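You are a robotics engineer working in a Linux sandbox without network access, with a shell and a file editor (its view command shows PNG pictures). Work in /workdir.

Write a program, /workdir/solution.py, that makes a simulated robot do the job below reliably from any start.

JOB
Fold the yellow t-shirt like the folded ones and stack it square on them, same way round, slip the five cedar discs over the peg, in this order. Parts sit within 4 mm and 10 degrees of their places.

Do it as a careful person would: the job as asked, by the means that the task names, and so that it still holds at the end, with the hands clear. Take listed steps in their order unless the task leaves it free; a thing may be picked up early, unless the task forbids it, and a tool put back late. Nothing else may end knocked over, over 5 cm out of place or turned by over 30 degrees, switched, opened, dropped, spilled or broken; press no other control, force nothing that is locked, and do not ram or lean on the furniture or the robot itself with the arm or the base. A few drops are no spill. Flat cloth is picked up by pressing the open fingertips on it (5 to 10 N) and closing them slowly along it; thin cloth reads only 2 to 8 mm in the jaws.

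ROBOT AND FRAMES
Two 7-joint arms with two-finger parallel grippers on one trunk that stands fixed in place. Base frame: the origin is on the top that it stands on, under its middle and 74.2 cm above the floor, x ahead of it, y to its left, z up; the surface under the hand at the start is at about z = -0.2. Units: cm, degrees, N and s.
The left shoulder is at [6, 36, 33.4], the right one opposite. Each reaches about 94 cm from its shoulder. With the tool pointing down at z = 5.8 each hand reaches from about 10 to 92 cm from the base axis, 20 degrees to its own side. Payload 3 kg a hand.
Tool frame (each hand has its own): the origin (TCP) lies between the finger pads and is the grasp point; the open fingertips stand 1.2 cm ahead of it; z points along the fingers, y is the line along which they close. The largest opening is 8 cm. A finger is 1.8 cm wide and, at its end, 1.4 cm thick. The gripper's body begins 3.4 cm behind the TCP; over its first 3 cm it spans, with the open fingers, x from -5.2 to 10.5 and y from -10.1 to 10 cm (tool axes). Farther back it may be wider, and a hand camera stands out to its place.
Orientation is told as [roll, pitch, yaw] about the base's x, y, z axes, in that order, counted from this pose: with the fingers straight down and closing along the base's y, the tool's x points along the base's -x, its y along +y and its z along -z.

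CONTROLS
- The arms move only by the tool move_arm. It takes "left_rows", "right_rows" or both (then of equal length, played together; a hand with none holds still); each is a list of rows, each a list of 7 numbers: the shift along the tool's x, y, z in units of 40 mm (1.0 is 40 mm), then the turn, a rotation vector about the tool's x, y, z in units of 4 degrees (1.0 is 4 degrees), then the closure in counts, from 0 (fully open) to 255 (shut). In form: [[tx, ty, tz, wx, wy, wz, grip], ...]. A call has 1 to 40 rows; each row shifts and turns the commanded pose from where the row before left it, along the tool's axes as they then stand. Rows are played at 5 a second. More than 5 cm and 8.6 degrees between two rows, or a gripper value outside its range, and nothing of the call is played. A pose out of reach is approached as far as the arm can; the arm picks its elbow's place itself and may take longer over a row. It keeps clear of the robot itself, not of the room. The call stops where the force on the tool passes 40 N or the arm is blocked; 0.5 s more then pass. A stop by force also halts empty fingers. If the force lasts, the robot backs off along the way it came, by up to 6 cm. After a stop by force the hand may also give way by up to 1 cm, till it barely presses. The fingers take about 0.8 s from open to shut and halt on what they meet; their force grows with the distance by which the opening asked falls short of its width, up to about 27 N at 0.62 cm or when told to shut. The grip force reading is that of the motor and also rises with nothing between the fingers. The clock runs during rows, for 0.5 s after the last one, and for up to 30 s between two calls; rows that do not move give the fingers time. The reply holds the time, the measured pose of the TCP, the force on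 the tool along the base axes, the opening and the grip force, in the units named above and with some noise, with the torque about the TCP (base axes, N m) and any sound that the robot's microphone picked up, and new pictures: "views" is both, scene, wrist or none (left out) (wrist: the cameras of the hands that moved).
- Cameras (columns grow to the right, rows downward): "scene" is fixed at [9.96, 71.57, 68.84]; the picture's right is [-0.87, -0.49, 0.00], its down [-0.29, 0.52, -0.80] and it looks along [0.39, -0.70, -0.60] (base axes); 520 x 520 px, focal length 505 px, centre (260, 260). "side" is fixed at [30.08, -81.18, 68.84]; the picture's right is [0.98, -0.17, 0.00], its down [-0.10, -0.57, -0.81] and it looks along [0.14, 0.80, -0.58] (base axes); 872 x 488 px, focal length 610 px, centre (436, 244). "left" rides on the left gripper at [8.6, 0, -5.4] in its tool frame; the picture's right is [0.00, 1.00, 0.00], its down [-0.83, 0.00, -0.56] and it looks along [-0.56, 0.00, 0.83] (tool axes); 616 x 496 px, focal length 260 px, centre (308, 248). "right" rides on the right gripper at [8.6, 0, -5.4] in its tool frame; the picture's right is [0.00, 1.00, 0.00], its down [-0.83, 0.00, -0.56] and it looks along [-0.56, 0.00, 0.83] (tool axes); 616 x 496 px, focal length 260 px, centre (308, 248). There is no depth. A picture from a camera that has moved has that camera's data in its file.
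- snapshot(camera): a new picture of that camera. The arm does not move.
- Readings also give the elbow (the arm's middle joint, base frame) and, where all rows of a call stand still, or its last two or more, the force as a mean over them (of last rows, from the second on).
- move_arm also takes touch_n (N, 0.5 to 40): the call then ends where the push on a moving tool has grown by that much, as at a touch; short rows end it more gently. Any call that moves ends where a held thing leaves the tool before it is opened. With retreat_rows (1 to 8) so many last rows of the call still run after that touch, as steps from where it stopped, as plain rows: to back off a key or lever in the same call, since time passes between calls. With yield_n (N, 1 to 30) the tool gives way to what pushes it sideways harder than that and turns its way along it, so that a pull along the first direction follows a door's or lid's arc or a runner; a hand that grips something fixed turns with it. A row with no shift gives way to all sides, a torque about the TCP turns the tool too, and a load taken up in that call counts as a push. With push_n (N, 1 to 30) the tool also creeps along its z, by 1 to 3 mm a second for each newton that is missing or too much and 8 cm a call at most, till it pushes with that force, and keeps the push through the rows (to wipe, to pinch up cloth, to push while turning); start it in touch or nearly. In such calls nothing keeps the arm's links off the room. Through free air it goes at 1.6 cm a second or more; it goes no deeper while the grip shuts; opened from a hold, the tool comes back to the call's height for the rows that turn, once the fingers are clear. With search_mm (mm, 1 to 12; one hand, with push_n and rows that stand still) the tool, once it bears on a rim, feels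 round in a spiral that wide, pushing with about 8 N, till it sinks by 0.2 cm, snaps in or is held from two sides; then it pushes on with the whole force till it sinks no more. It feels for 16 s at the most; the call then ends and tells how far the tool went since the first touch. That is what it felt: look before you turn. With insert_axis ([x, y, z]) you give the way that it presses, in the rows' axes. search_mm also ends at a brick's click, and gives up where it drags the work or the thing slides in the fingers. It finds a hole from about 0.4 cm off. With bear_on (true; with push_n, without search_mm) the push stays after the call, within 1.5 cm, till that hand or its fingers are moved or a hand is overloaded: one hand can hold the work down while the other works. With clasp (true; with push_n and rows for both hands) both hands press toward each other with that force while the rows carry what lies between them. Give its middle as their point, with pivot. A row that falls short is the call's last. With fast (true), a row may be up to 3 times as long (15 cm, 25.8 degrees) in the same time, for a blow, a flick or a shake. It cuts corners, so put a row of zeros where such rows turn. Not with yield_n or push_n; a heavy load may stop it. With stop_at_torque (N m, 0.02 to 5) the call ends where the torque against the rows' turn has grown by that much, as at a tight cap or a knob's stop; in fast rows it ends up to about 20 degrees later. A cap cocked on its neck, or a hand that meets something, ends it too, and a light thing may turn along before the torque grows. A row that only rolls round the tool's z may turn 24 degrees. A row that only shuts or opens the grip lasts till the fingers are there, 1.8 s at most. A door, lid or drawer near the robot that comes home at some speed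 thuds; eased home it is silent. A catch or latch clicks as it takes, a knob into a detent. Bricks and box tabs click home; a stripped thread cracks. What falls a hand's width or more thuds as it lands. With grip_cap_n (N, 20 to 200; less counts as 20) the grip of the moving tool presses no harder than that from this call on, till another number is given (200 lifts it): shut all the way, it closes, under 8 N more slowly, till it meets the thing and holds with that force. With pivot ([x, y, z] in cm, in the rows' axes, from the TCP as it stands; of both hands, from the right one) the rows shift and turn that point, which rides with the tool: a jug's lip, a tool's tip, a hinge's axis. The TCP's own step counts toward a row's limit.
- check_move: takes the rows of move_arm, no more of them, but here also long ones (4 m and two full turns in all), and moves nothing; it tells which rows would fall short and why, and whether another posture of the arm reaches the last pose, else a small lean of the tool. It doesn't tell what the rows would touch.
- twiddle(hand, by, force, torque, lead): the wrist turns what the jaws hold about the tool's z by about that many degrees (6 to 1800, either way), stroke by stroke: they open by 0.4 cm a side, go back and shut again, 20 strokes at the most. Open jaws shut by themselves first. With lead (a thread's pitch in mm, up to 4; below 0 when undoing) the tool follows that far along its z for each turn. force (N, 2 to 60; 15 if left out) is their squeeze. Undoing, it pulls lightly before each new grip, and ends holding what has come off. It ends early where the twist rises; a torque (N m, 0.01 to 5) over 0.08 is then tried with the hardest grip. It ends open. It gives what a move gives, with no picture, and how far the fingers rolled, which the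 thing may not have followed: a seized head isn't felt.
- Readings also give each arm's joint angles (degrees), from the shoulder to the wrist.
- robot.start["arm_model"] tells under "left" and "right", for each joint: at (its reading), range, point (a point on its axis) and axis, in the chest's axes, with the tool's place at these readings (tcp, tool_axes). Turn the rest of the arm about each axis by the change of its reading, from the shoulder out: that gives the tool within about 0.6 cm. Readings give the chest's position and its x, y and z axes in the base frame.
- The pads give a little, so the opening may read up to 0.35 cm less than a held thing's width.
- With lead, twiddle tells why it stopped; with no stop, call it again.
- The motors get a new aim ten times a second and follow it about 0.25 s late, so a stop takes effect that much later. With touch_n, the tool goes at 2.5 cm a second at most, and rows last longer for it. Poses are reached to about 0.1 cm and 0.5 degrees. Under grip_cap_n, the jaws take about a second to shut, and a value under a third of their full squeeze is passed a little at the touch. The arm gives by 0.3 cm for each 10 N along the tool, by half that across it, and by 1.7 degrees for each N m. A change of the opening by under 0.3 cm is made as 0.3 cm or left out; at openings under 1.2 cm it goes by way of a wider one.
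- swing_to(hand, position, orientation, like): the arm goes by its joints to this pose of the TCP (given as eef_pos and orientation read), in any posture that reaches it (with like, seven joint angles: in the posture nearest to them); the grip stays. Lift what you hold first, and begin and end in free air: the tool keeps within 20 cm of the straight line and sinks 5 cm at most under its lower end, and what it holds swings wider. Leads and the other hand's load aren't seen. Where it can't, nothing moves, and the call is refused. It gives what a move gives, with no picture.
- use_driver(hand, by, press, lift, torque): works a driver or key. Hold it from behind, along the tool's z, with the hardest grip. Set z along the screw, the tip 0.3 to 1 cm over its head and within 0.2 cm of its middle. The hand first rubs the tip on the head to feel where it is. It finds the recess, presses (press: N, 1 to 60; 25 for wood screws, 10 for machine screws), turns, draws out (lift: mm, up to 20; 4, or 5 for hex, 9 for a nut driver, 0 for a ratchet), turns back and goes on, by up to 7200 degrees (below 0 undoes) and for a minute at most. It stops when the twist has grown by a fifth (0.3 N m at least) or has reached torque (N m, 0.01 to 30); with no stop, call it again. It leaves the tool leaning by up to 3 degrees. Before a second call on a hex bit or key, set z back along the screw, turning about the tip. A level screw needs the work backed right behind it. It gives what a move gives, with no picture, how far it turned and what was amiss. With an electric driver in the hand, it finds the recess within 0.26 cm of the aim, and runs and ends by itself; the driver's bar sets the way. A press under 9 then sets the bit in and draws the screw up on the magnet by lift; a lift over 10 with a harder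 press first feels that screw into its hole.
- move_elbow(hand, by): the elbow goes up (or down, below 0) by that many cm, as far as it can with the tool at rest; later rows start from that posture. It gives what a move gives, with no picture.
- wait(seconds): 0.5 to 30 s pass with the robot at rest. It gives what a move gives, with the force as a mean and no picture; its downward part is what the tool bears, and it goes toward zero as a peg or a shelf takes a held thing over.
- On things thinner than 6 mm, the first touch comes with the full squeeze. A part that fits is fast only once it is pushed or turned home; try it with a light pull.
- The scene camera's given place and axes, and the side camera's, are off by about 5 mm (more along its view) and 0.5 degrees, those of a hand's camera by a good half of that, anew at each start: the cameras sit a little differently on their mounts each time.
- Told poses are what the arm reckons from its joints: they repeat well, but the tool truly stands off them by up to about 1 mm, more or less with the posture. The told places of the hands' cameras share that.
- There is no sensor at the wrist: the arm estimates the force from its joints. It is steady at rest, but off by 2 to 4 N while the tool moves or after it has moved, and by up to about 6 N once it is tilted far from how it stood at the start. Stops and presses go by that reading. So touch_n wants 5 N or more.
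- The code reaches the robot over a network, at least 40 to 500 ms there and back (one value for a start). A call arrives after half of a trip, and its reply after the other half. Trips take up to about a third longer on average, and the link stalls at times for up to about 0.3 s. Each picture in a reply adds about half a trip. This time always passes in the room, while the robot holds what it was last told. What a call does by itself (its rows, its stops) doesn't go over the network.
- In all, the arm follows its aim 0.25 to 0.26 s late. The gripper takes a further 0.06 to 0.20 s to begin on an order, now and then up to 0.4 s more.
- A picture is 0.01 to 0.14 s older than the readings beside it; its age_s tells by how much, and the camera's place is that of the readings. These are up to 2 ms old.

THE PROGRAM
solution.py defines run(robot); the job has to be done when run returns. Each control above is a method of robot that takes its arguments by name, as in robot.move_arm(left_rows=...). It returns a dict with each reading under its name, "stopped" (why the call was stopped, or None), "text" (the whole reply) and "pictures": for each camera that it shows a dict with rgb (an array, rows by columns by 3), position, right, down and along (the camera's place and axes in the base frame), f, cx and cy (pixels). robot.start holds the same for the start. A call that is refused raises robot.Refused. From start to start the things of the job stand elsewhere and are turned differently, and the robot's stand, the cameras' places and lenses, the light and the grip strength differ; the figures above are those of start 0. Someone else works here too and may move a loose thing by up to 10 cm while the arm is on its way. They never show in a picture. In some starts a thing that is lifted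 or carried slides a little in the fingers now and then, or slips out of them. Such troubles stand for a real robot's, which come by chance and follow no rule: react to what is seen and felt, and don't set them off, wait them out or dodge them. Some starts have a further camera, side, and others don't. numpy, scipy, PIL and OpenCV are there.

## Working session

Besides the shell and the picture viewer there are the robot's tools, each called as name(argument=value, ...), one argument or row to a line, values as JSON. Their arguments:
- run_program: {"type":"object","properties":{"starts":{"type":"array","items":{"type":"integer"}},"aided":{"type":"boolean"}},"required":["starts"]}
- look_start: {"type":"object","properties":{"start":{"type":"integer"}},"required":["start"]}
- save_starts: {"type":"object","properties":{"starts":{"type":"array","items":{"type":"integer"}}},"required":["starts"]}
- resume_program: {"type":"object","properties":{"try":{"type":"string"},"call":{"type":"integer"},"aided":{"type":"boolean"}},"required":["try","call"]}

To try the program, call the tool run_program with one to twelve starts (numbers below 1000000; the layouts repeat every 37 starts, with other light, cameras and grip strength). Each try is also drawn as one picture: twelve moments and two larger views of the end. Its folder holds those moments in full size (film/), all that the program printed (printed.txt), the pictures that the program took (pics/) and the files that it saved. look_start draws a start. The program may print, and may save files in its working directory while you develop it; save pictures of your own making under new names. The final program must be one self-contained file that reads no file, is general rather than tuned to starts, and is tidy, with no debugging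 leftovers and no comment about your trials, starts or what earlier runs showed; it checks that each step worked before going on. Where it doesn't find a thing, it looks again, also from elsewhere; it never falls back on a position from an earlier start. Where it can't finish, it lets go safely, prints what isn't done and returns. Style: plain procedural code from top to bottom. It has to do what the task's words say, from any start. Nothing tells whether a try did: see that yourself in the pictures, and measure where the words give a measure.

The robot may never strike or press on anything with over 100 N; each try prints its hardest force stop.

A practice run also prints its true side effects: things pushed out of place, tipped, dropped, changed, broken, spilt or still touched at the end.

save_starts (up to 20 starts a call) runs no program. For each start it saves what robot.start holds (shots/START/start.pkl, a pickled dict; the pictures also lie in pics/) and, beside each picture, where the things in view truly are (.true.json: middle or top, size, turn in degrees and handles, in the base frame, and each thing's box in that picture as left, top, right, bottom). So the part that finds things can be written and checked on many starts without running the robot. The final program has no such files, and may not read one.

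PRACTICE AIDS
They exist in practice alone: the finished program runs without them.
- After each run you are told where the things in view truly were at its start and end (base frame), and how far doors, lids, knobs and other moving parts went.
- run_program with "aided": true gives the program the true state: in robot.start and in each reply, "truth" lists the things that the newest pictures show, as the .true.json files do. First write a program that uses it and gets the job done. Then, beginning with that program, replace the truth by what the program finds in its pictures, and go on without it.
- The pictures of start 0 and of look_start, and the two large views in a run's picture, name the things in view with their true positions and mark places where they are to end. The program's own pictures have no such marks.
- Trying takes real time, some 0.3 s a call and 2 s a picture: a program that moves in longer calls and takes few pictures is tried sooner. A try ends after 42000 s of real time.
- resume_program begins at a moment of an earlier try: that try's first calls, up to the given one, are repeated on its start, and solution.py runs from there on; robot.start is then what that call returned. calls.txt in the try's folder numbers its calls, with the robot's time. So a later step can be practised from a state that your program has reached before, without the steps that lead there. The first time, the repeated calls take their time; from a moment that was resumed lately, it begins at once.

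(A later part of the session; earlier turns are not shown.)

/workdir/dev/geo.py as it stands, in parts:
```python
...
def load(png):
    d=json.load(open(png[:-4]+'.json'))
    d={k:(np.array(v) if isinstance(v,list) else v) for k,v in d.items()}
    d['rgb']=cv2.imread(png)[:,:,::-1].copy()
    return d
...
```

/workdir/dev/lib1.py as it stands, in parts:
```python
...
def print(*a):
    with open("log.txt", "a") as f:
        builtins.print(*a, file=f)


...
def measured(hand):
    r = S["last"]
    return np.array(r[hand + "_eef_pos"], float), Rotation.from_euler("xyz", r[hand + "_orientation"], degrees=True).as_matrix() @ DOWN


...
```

View /workdir/view/a.jpg

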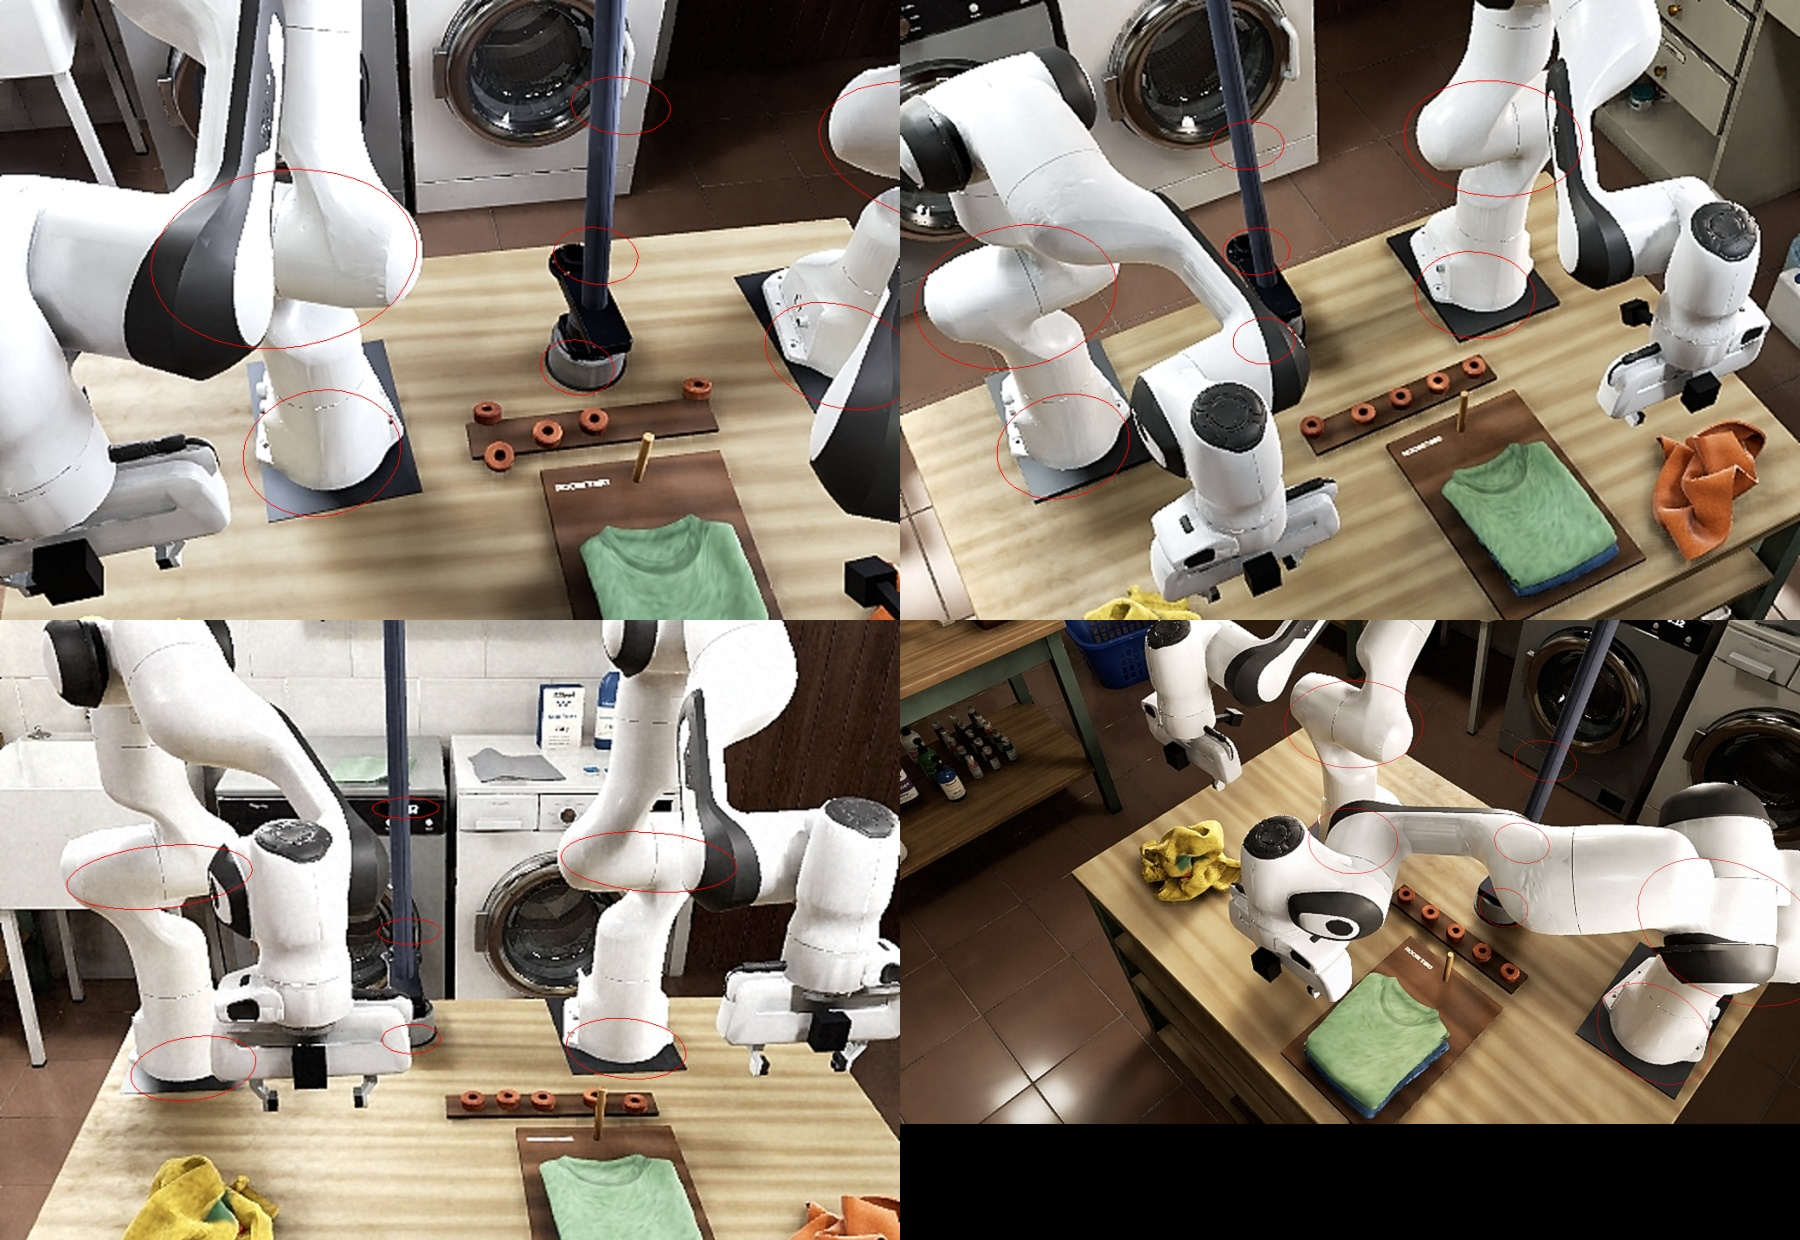

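```bash
mkdir -p /workdir/src; cd /workdir; cat > src/1_base.py <<'E'
"""Fold the yellow t-shirt, stack it on the folded ones, then slip the five cedar discs over the peg.

Units are cm, degrees and N, in the base frame. A hand's pose is [x, y, z, yaw, lean_x, lean_y]:
the lean tells which way, and by how many degrees, the wrist stands off from straight above the fingers.
"""
import cv2
import numpy as np
from scipy import ndimage, optimize
from scipy.spatial.transform import Rotation

# The robot.
HANDS = ("left", "right")
SHOULDER = {"left": np.array([6.0, 36.0, 33.4]), "right": np.array([6.0, -36.0, 33.4])}
MID_YAW = {"left": -45.0, "right": 45.0}
DOWN = np.diag([-1.0, 1.0, -1.0])
CAMERA = np.array([8.6, 0.0, -5.4])
TIP = 1.2
HULL = np.array([[x, y, -3.4] for x, y in [(10.5, 2.5), (10.5, -2.5), (6, 0), (3, 10), (3, -10), (-3, 10),
                                           (-3, -10), (0, 5), (0, -5), (-5.2, 0)]])
# Its fixed parts as upright cylinders: x, y, radius, foot, top.
POSTS = [(0, -0.5, 2.5, 0, 120), (1, 0, 6.5, 0, 16), (6, 36, 9, 0, 60), (6, -36, 9, 0, 60),
         (6, 36, 13, 27, 40), (6, -36, 13, 27, 40)]

# The flat shirt: u runs across from its middle line, v from the hem to the collar.
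HALF_SHIRT = np.array([[0, 0], [15.9, 0], [15.9, 25], [18.5, 22.5], [24.7, 29], [13.3, 37], [6.2, 40.3],
                       [5.3, 41.6], [3.5, 39.9], [0, 39.5]])
SHIRT = np.vstack([HALF_SHIRT, HALF_SHIRT[::-1] * [-1, 1]])
DOT = np.array([0.0, 30.0])

# Maps of the table are indexed [x, y], with PX cells a centimetre.
PX = 5
MAP_CORNER = np.array([-15.0, -110.0])
CELLS = MAP_CORNER + np.indices((115 * PX, 185 * PX)).transpose(1, 2, 0) / PX

# The robot, its last readings, and what has been found out about the table.
world = {}


# ---------------------------------------------------------------- geometry

def unit(angle):
    return np.stack([np.cos(np.radians(angle)), np.sin(np.radians(angle))], -1)


def heading(v):
    return np.degrees(np.arctan2(v[..., 1], v[..., 0]))


def length(v):
    return np.linalg.norm(v, axis=-1)


def wrap(angle):
    return (angle + 180) % 360 - 180


def frame_at(origin, angle):
    """A plane frame is three rows: its origin and its two axes."""
    return np.array([origin, unit(angle), unit(angle + 90)])


def out_of(frame, points):
    points = np.asarray(points, float)
    return (frame[..., :1, :] if points.ndim > 1 else frame[..., 0, :]) + points @ frame[..., 1:, :]


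def into(frame, points):
    return (points - frame[0]) @ frame[1:].T


def resample(polygon, step):
    closed = np.vstack([polygon, polygon[:1]])
    walked = np.r_[0, np.cumsum(length(np.diff(closed, axis=0)))]
    return np.stack([np.interp(np.arange(0, walked[-1], step), walked, c) for c in closed.T], 1)


def sample(grid, points):
    cells = (np.asarray(points, float)[..., :2] - MAP_CORNER) * PX
    return ndimage.map_coordinates(grid, cells.reshape(-1, 2).T, order=1, mode="nearest").reshape(cells.shape[:-1])


def depth_in(mask):
    """The distance to a region's rim: above zero inside it, below zero outside."""
    inside, outside = (cv2.distanceTransform(m.astype(np.uint8), cv2.DIST_L2, 0) for m in (mask, ~mask))
    return np.clip(np.where(mask, inside - 0.5, 0.5 - outside) / PX, -200, 200)


def region(polygon):
    corners = np.round((polygon - MAP_CORNER)[:, ::-1] * PX * 16).astype(np.int32)
    return cv2.fillPoly(np.zeros(CELLS.shape[:2], np.uint8), [corners], 1, shift=4) > 0


# ---------------------------------------------------------------- the arms

def place(hand, xy, z, yaw, lean=(0, 0)):
    """A pose, or many, with the yaw counted within the wrist's range."""
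    xy, lean = np.asarray(xy, float), np.asarray(lean, float)
    mid = heading(xy[..., :2] - SHOULDER[hand][:2]) + MID_YAW[hand]
    return np.stack(np.broadcast_arrays(xy[..., 0], xy[..., 1], z, mid + wrap(yaw - mid), lean[..., 0], lean[..., 1]), -1)


def raised(q, by):
    return q + np.array([0, 0, by, 0, 0, 0])


def tool_axes(q):
    rows = q.reshape(-1, 6)
    lean = Rotation.from_rotvec(rows[:, [5, 4, 3]] * [-1, 1, 0], degrees=True).as_matrix()
    yaw = Rotation.from_rotvec(rows[:, [5, 4, 3]] * [0, 0, 1], degrees=True).as_matrix()
    return (lean @ yaw @ DOWN).reshape(q.shape[:-1] + (3, 3))


def reading(hand, name):
    return world["reply"][hand + "_" + name]


def measured_axes(hand):
    return Rotation.from_euler("xyz", reading(hand, "orientation"), degrees=True).as_matrix() @ DOWN


def pose(hand):
    axes, position = measured_axes(hand), reading(hand, "eef_pos")
    lean = unit(heading(-axes[:, 2])) * np.degrees(np.arccos(np.clip(-axes[2, 2], -1, 1)))
    upright = Rotation.from_rotvec([lean[1], -lean[0], 0], degrees=True).as_matrix() @ axes
    return place(hand, position, position[2], heading(-upright[:, 0]), lean)


def leeway(hand, q):
    """By how many cm poses keep within the arm's reach and clear of the robot and the things on the table."""
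    axes = tool_axes(q)
    along = axes[..., 2]
    stem = q[..., :3] - 20.7 * along
    outward = (stem - SHOULDER[hand]) * [1, 1, 0]
    offset = outward - along * np.sum(outward * along, -1, keepdims=True)
    wrist = stem - 8.8 * offset / length(offset)[..., None]
    span = length(wrist - SHOULDER[hand])
    twist = abs(wrap(q[..., 3] - heading(outward) - MID_YAW[hand]))
    room = [70.5 - span, span - 22.5, length(outward) - 24, (158 - twist) / 4]
    hull = q[..., None, :3] + HULL @ np.swapaxes(axes, -1, -2)
    for x, y, radius, foot, top in POSTS:
        parts = [(hull, 1.0), (stem[..., None, :], 7.0)] + [(wrist[..., None, :], 9.0)] * int(y != SHOULDER[hand][1])
        for points, thick in parts:
            over = abs(points[..., 2] - (foot + top) / 2) - (top - foot) / 2
            room.append(np.maximum(np.hypot(points[..., 0] - x, points[..., 1] - y) - radius, over).min(-1) - thick)
    for depth, top in world["obstacles"].values():
        room.append(2 * np.maximum(-sample(depth, hull), hull[..., 2] - world["table_z"] - top).min(-1))
    return np.min(room, axis=0)


def counts(gap):
    return float(np.clip(255 * (1 - gap / 8), 0, 255))


def play(rows, **options):
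    world["reply"] = world["robot"].move_arm(**{hand + "_rows": r for hand, r in rows.items()}, **options)
    return not world["reply"]["stopped"]


def rows_through(hand, path):
    position, axes, rows = np.array(reading(hand, "eef_pos")), measured_axes(hand), []
    for q, turned in zip(path, tool_axes(path)):
        step = np.r_[axes.T @ (q[:3] - position), Rotation.from_matrix(axes.T @ turned).as_rotvec(degrees=True)]
        rows.append([*map(float, step / 4), counts(world["gap"][hand])])
        position, axes = q[:3], turned
    return rows


def go(*stops, speed=22.0, turn=38.0, gap=None, **options):
    """Move through stops, each a dict of a pose for every moving hand. True if the hands arrived."""
    ways = {hand: np.array([pose(hand)] + [stop[hand] for stop in stops]) for hand in stops[0]}
    if gap is not None:
        world["gap"].update(dict.fromkeys(ways, gap))
    if speed > 24 or turn > 40:
        options["fast"] = True
    steps = np.diff(list(ways.values()), axis=1)
    seconds = np.maximum(length(steps[..., :3]) / speed, length(steps[..., 3:]) / turn).max(0)
    due = np.r_[0, np.cumsum(5 * seconds + 1e-6)]
    ticks = np.linspace(0, due[-1], int(np.ceil(due[-1])) + 1)[1:]
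    rows = {hand: rows_through(hand, np.stack([np.interp(ticks, due, c) for c in way.T], 1)) for hand, way in ways.items()}
    if max(length(np.array(r)[:, 3:6]).max() for r in rows.values()) > 2.1:
        options["fast"] = True
    for first in range(0, len(ticks), 40):
        if not play({hand: r[first:first + 40] for hand, r in rows.items()}, **options):
            return False
    return all(length(pose(hand)[:3] - way[-1, :3]) < 1.2 for hand, way in ways.items())


def travel(*stops, gap=None):
    return go(*stops, speed=48, turn=95, gap=gap)


def grip(hands, gaps, **options):
    world["gap"].update(dict.fromkeys(hands, gaps[-1]))
    return play(dict.fromkeys(hands, [[0, 0, 0, 0, 0, 0, counts(gap)] for gap in gaps]), **options)


def let_go(hands, gap):
    """Open the fingers and draw them back."""
    grip(hands, [gap])
    return go({hand: pose(hand) - np.r_[7 * measured_axes(hand)[:, 2], 0, 0, 0] for hand in hands})
E
cat > src/2_vision.py <<'E'


# ---------------------------------------------------------------- seeing

def eye_pose(hand, spot, height, yaw, tilt=0.0):
    """The pose with the hand's camera over a spot, looking down, or by tilt degrees ahead."""
    q = place(hand, spot, world["table_z"] + height, yaw, unit(yaw) * (34.2 - tilt))
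    q[..., :3] -= tool_axes(q) @ CAMERA
    return q


def picture(hand):
    return world["robot"].snapshot(camera=hand)["pictures"][hand]


def seen_at(pic, points):
    """The colours that a hand's picture shows at these points, and whether it sees them past its open fingers."""
    rays = points - pic["position"]
    ahead = np.maximum(rays @ np.asarray(pic["along"]), 1e-3)
    right, down = rays @ np.asarray(pic["right"]) / ahead, rays @ np.asarray(pic["down"]) / ahead
    col, row = pic["cx"] + pic["f"] * right - 0.5, pic["cy"] + pic["f"] * down - 0.5
    smooth = cv2.GaussianBlur(pic["rgb"].astype(np.float32), (0, 0), 0.7)
    rgb = cv2.remap(smooth, col.astype(np.float32), row.astype(np.float32), cv2.INTER_LINEAR) + 4
    seen = (col > 1) & (col < smooth.shape[1] - 2) & (row > 1) & (down < 0.7) & ((down < 0.26) | (abs(right) < 0.3))
    return rgb, seen


def top_view(pic, height):
    return seen_at(pic, np.dstack([CELLS, np.full(CELLS.shape[:2], world["table_z"] + height)]))


def redness(rgb):
    return (rgb[..., 0] - rgb[..., 1]) / np.maximum(rgb[..., 0], rgb[..., 1])


def yellowness(rgb):
    return 1 - rgb[..., 2] / rgb[..., 1] - 1.3 * abs(redness(rgb))


def tidied(mask, operation, size):
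    kernel = cv2.getStructuringElement(cv2.MORPH_ELLIPSE, (int(size * PX) | 1,) * 2)
    return cv2.morphologyEx(mask.astype(np.uint8), operation, kernel) > 0


def largest(mask):
    labels, count = ndimage.label(mask)
    return labels == 1 + np.argmax(np.bincount(labels.ravel())[1:]) if count else mask


def area(mask):
    return mask.sum() / PX ** 2


def outline_of(mask):
    contours = cv2.findContours(mask.astype(np.uint8), cv2.RETR_EXTERNAL, cv2.CHAIN_APPROX_NONE)[0]
    return resample(MAP_CORNER + max(contours, key=len)[:, 0, ::-1] / PX, 0.7)


def box_of(outline, angle):
    """The rectangle that an outline follows best, as a frame (x within 45 degrees of angle) and its size."""
    angles = angle + np.arange(-45, 45, 0.5)
    spans = [np.percentile(outline @ unit(angles + turn).T, [7, 93], axis=0) for turn in (0, 90)]
    best = np.argmin(np.diff(spans[0], axis=0) * np.diff(spans[1], axis=0))
    frame = frame_at((0, 0), angles[best])
    low, high = into(frame, outline).min(0), into(frame, outline).max(0)
    return frame_at(out_of(frame, (low + high) / 2), angles[best]), high - low


def find_pile(pic):
    """The top folded shirt: a frame whose x runs from its collar to its fold, and its size."""
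    rgb, seen = top_view(pic, 4.2)
    green = -redness(rgb)
    bright = seen & (rgb[..., 1] > 0.4 * np.percentile(rgb[..., 1][seen], 80)) & (rgb[..., 1] > 0.9 * rgb[..., 2])
    level = (np.percentile(green[bright], 40) + np.sort(green[bright])[-150 * PX ** 2:].min()) / 2
    labels, count = ndimage.label(tidied(bright & (green > level), cv2.MORPH_OPEN, 0.8))
    for label in 1 + np.flatnonzero(np.bincount(labels.ravel())[1:] > 200 * PX ** 2):
        mask = ndimage.binary_fill_holes(labels == label)
        frame, size = box_of(outline_of(mask), 0)
        if size[0] < size[1]:
            frame, size = box_of(outline_of(mask), heading(frame[2]))
        if size[0] < 30 and area(mask) > 0.7 * size.prod():
            along = into(frame, CELLS[mask])[:, 0]
            if np.sum(along > size[0] / 2 - 2) < np.sum(along < 2 - size[0] / 2):
                frame = frame_at(frame[0], heading(-frame[1]))
            return {"frame": frame, "size": size, "mask": mask, "whole": seen[tidied(mask, cv2.MORPH_DILATE, 2)].all()}
    return None


def find_shirt(pic, height=0.5):
    """The yellow shirt as seen from above, with the place of the red dot of its print if that shows."""
    rgb, seen = top_view(pic, height)
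    yellow = yellowness(rgb)
    lit = seen & (world["on_table"] > -4) & (rgb[..., 1] > 25)
    if area(lit) < 150:
        return None
    cloth = np.sort(yellow[lit])[-100 * PX ** 2]
    wood = min(np.median(yellow[lit & (yellow > -0.03) & (yellow < cloth - 0.2)]), 0.25) if cloth > 0.35 else 1
    mask = tidied(lit & (yellow > (cloth + wood) / 2), cv2.MORPH_OPEN, 0.6)
    printed = tidied(mask, cv2.MORPH_CLOSE, 11) & (abs(redness(rgb)) > 0.2) & (yellow < wood - 0.2) & (world["free"] > 0.5)
    mask = ndimage.binary_fill_holes(largest(tidied(mask | tidied(printed, cv2.MORPH_OPEN, 0.8), cv2.MORPH_CLOSE, 1.0)))
    if area(mask) < 100:
        return None
    dot = largest(tidied(mask & (redness(rgb) > np.median(redness(rgb)[mask]) + 0.25), cv2.MORPH_OPEN, 1.0))
    return {"mask": mask, "depth": depth_in(mask), "outline": outline_of(mask), "rgb": rgb,
            "dot": CELLS[dot].mean(0) if area(dot) > 3 else None,
            "whole": seen[tidied(mask, cv2.MORPH_DILATE, 1)].all()}


def find_edge(pic, middle, angle, reach):
    """The table's edge that lies toward angle from a spot: its outward normal and its offset along that."""
    best = (-np.inf, None, None)
    offsets = np.arange(8, 60, 0.5)
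    for normal in angle + np.arange(-8, 8.1, 1):
        points = out_of(frame_at(middle, normal), np.stack(np.meshgrid(offsets, np.arange(-reach, reach), indexing="ij"), -1))
        rgb, seen = seen_at(pic, np.dstack([points, np.full(points.shape[:2], world["table_z"])]))
        wood = np.minimum(yellowness(rgb), 0.15) + 0.1 * np.log(rgb[..., 1])
        drop = np.where(seen[:-3] & seen[3:], np.clip(wood[:-3] - wood[3:], -0.3, 0.3), 0).mean(1)
        drop = ndimage.gaussian_filter1d(drop, 1)
        if drop.max() > best[0]:
            best = (drop.max(), unit(normal), middle @ unit(normal) + offsets[np.argmax(drop)] + 0.75)
    return best[1:]


def map_table(pics):
    """Note where the table ends, which part of it is bare, and the middle of the room for folding."""
    pile = world["pile"]["frame"]
    far, far_at = find_edge(pics["right"], out_of(pile, (-5, -40)), heading(pile[1]), 22)
    side, side_at = find_edge(pics["right"], out_of(pile, (-8, -40)), heading(far) - 90, 20)
    world["on_table"] = np.minimum(far_at - CELLS @ far, side_at - CELLS @ side).astype(np.float32)
    world["work"] = frame_at(np.linalg.solve([far, side], [far_at - 20, (side_at + pile[0] @ side + 10) / 2]), heading(far))
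    views = {hand: top_view(pic, 0.5) for hand, pic in pics.items()}
    nearer = length(CELLS - pics["left"]["position"][:2]) < length(CELLS - pics["right"]["position"][:2]) + 20
    things = np.zeros(CELLS.shape[:2], bool)
    for hand, share in (("left", nearer), ("right", ~(nearer & views["left"][1]))):
        rgb, seen = views[hand]
        seen = seen & (world["on_table"] > 1.5)
        things |= seen & share & (redness(rgb) > np.median(redness(rgb)[seen]) + 0.14) & (rgb[..., 0] > 35)
    labels = ndimage.label(tidied(things, cv2.MORPH_OPEN, 1.0))[0]
    things = (labels > 0) & (np.bincount(labels.ravel())[labels] > 25 * PX ** 2)
    stack = tidied(world["pile"]["mask"], cv2.MORPH_DILATE, 1.5)
    bare = ~(things | tidied(stack, cv2.MORPH_DILATE, 3))
    for x, y, radius, foot, top in POSTS:
        bare &= (CELLS[..., 0] > x + min(radius, 9)) | (abs(CELLS[..., 1] - y) > radius)
    world["free"] = np.minimum(depth_in(bare), world["on_table"])
    world["obstacles"].update(low=(depth_in(things), 3.0), pile=(depth_in(stack), 5.0))


def feel_table(shirt):
    """Find the table's height with the right hand's fingertips, on a bare spot."""
    room = np.minimum(np.minimum(world["free"], -shirt["depth"]), 12) - 0.1 * length(CELLS - world["work"][0])
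    spots = CELLS[::PX, ::PX][room[::PX, ::PX] > 2]
    poses = place("right", spots, world["table_z"] + 3.2, heading(spots - SHOULDER["right"][:2]) + 90)
    q = poses[np.argmax(sample(room, spots) + 5 * np.minimum(leeway("right", poses), 3))]
    if not (travel({"right": raised(q, 12)}, gap=3) and go({"right": q})):
        return False
    grip(["right"], [3] * 14, push_n=7)
    world["table_z"] = pose("right")[2] - TIP
    return go({"right": raised(q, 14)})


def look_from(stop):
    """Lift the hands off the work, bring them to these poses with open fingers, and take their pictures."""
    clear = {hand: raised(pose(hand), max(0, world["table_z"] + 17 - pose(hand)[2])) for hand in stop}
    if not travel(clear, stop, gap=8):
        for hand in stop:
            if not travel({hand: stop[hand]}):
                unwind(hand)
                travel({hand: stop[hand]})


def unwind(hand):
    """Bring an arm back to the posture that it began in."""
    robot = world["robot"]
    go({hand: raised(pose(hand), max(0, world["table_z"] + 20 - pose(hand)[2]))})
    try:
        world["reply"] = robot.swing_to(hand=hand, position=robot.start[hand + "_eef_pos"],
                                        orientation=robot.start[hand + "_orientation"], like=robot.start[hand + "_joint angles"])
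    except robot.Refused as refusal:
        print("The %s arm can't swing back: %s" % (hand, refusal))


def rest_pose(hand):
    return place(hand, (46, 26) if hand == "left" else (30, -66), 34, -60 if hand == "left" else 30)


def survey():
    """Find the pile, the table's edges and height, and the room to work in."""
    for spot in [(48, 12), (55, 28), (45, -8), (35, 20), (60, 5)]:
        look_from({"left": eye_pose("left", spot, 52, 0, 8), "right": eye_pose("right", np.add(spot, (0, -50)), 50, 0, 8)})
        pile = find_pile(picture("left"))
        if pile is None:
            continue
        ahead = frame_at(pile["frame"][0], wrap(4 * heading(pile["frame"][1])) / 4)
        look_from({"left": eye_pose("left", out_of(ahead, (-6, 2)), 48, heading(ahead[1]), 6),
                   "right": eye_pose("right", out_of(ahead, (-2, -46)), 52, heading(ahead[1]), 10)})
        pics = {hand: picture(hand) for hand in HANDS}
        world["pile"] = find_pile(pics["left"])
        if world["pile"] is None:
            continue
        map_table(pics)
        shirt = find_shirt(pics["right"]) or look_at_shirt()
        if shirt and feel_table(shirt):
            world["pile"] = find_pile(pics["left"]) or world["pile"]
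            map_table(pics)
            return True
    return False


def look_at_shirt():
    """See the whole shirt from above with the right hand's camera, from several places if need be."""
    work, shirt = world["work"], None
    spots = [out_of(work, offset) for offset in [(0, 0), (0, 25), (-12, -15), (10, -10)]]
    for spot in spots:
        if shirt:
            spot = (shirt["outline"].min(0) + shirt["outline"].max(0)) / 2
        look_from({"left": rest_pose("left"), "right": eye_pose("right", spot, 50, heading(work[1]), 10)})
        shirt = find_shirt(picture("right"))
        if shirt and shirt["whole"]:
            break
    return shirt
E
cat > src/3_model.py <<'E'


# ---------------------------------------------------------------- how the shirt lies

SHIRT_RIM = resample(SHIRT, 1.5)
SHIRT_DEPTH = depth_in(region(SHIRT + (40, 0)))


def in_shirt(points):
    return sample(SHIRT_DEPTH, points + (40, 0))


def past_crease(lie, points):
    """A lie is [x, y, turn, crease angle, crease offset]: the flat shirt, folded once along a line, on the table."""
    return (points - (0, 21)) @ unit(lie[3]) - lie[4]


def mirrored(lie, points):
    return points - 2 * past_crease(lie, points)[..., None] * unit(lie[3])


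def on_table(lie, points):
    points = np.asarray(points, float)
    return out_of(frame_at(lie[:2], lie[2]), np.where(past_crease(lie, points)[..., None] > 0, mirrored(lie, points), points))


def misfit(lie, shirt):
    rim = into(frame_at(lie[:2], lie[2]), shirt["outline"][::2])
    inside = np.minimum(np.maximum(in_shirt(rim), in_shirt(mirrored(lie, rim))), -past_crease(lie, rim) - 0.3)
    outside = np.minimum(sample(shirt["depth"], on_table(lie, SHIRT_RIM)), 0)
    dot = 0 if shirt["dot"] is None else max(0, length(on_table(lie, DOT) - shirt["dot"]) - 1.5)
    return np.r_[inside, outside, [dot] * 8]


def refine(lie, shirt):
    for scale in (2.0, 0.7):
        lie = optimize.least_squares(misfit, lie, args=(shirt,), loss="cauchy", f_scale=scale, x_scale=[1, 1, 3, 3, 1], max_nfev=20).x
    return np.minimum(abs(misfit(lie, shirt)), 4).mean(), lie


def fit_shirt(shirt):
    """The lie that explains the shirt's outline best, and its mean error."""
    angles = np.arange(0, 360, 5)
    rays = unit(angles)
    seen = (shirt["outline"] @ rays.T).max(0)
    turned = (np.arange(len(angles)) - np.arange(len(angles))[:, None]) % len(angles)
    guesses = []
    for angle in range(0, 360, 10):
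        for offset in range(0, 28, 2):
            extent = (on_table([0, 0, 0, angle, offset], SHIRT_RIM) @ rays.T).max(0)
            gaps = seen - extent[turned]
            shifts = 2 * gaps @ rays / len(angles)
            errors = abs(gaps - shifts @ rays.T).mean(1)
            for turn in np.flatnonzero((errors < np.roll(errors, 1)) & (errors <= np.roll(errors, -1)) & (errors < 2.2)):
                lie = np.r_[shifts[turn], angles[turn], angle, offset]
                guesses.append((np.minimum(abs(misfit(lie, shirt)), 4).mean(), lie))
    starts = []
    for error, lie in sorted(guesses, key=lambda guess: guess[0]):
        if len(starts) < 10 and all(abs(wrap(lie[2:4] - other[2:4])).max() > 25 for other in starts):
            starts.append(lie)
    return min([refine(lie, shirt) for lie in starts], key=lambda fit: fit[0], default=(np.inf, None))


def face_of(lie, shirt):
    """1 if the main part of the shirt lies face up, -1 if face down, 0 if that can't be seen."""
    part = -1 if past_crease(lie, DOT) > 0 else 1
    if abs(past_crease(lie, DOT)) < 1:
        return 0
    if shirt["dot"] is not None:
        return part
    return -part if in_shirt(mirrored(lie, DOT)) < -1 else 0


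def lies_single(lie, point):
    return abs(past_crease(lie, point)) < 3 or in_shirt(mirrored(lie, point)) < -1.5


def inward_from(shirt, point):
    ring = unit(np.arange(0, 360, 10))
    return unit(heading(np.clip(sample(shirt["depth"], point + 2.5 * ring) + 0.3, 0, 0.6) @ ring))


def tips_of(shirt):
    """Corners that stick out of the outline, sharpest first: (bluntness, where to pinch, inward direction)."""
    outline = shirt["outline"]
    blunt = sample(cv2.GaussianBlur(shirt["mask"].astype(np.float32), (0, 0), 3.0 * PX), outline)
    corners = np.flatnonzero(blunt == ndimage.minimum_filter1d(blunt, 13, mode="wrap"))
    tips = [(blunt[i], outline[i], inward_from(shirt, outline[i])) for i in corners[np.argsort(blunt[corners])]]
    return [(b, point + 1.4 * inward, inward) for b, point, inward in tips if sample(world["free"], point + 1.4 * inward) > 1.5]
E
cat > dev/tfit.py <<'E'
import sys,glob,json,time,pickle
exec(open('src/1_base.py').read()+open('src/2_vision.py').read()+open('src/3_model.py').read())
sys.path.insert(0,'dev'); from geo import load
world.update(table_z=-.4,on_table=CELLS[...,0]*0+9,free=CELLS[...,0]*0+9)
pics=[load(f) for f in open('/tmp/l').read().split()[1:]]+[pickle.load(open(f,'rb'))[0] for f in sorted(glob.glob('runs/007*/o0[23]*.pkl'))]
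ims=[]
for p in pics:
    t=time.time(); s=find_shirt(p); t1=time.time(); e,lie=fit_shirt(s); t2=time.time()
    im=np.clip(s['rgb'][...,::-1],0,255).astype('uint8').copy(); P=lambda q:np.round((np.asarray(q)-MAP_CORNER)[...,::-1]*PX).astype('int32')
    cv2.polylines(im,[P(s['outline'])],True,(0,0,0),1)
    if lie is not None: cv2.polylines(im,[P(on_table(lie,resample(SHIRT,.5)))],True,(255,0,0),1)
    for b,q,_ in tips_of(s)[:5]: cv2.putText(im,'%.2f'%b,tuple(map(int,P(q))),0,.35,(0,0,255),1); cv2.circle(im,tuple(map(int,P(q))),2,(0,0,255),-1)
    c=P(s['outline'].mean(0)); im=cv2.getRectSubPix(im,(300,250),tuple(map(float,c)))
    cv2.putText(im,'e %.2f f %s A %d t %.1f %.1f'%(e,face_of(lie,s) if lie is not None else '',area(s['mask']),t1-t,t2-t1),(3,14),0,.45,(255,0,255),1); ims.append(im)
while len(ims)%6: ims.append(ims[0]*0)
cv2.imwrite('view/a.jpg',np.vstack([np.hstack(ims[i:i+6]) for i in range(0,len(ims),6)]))
E
rm view/a.jpg; python3 dev/tfit.py
```

```text
(no output)
```

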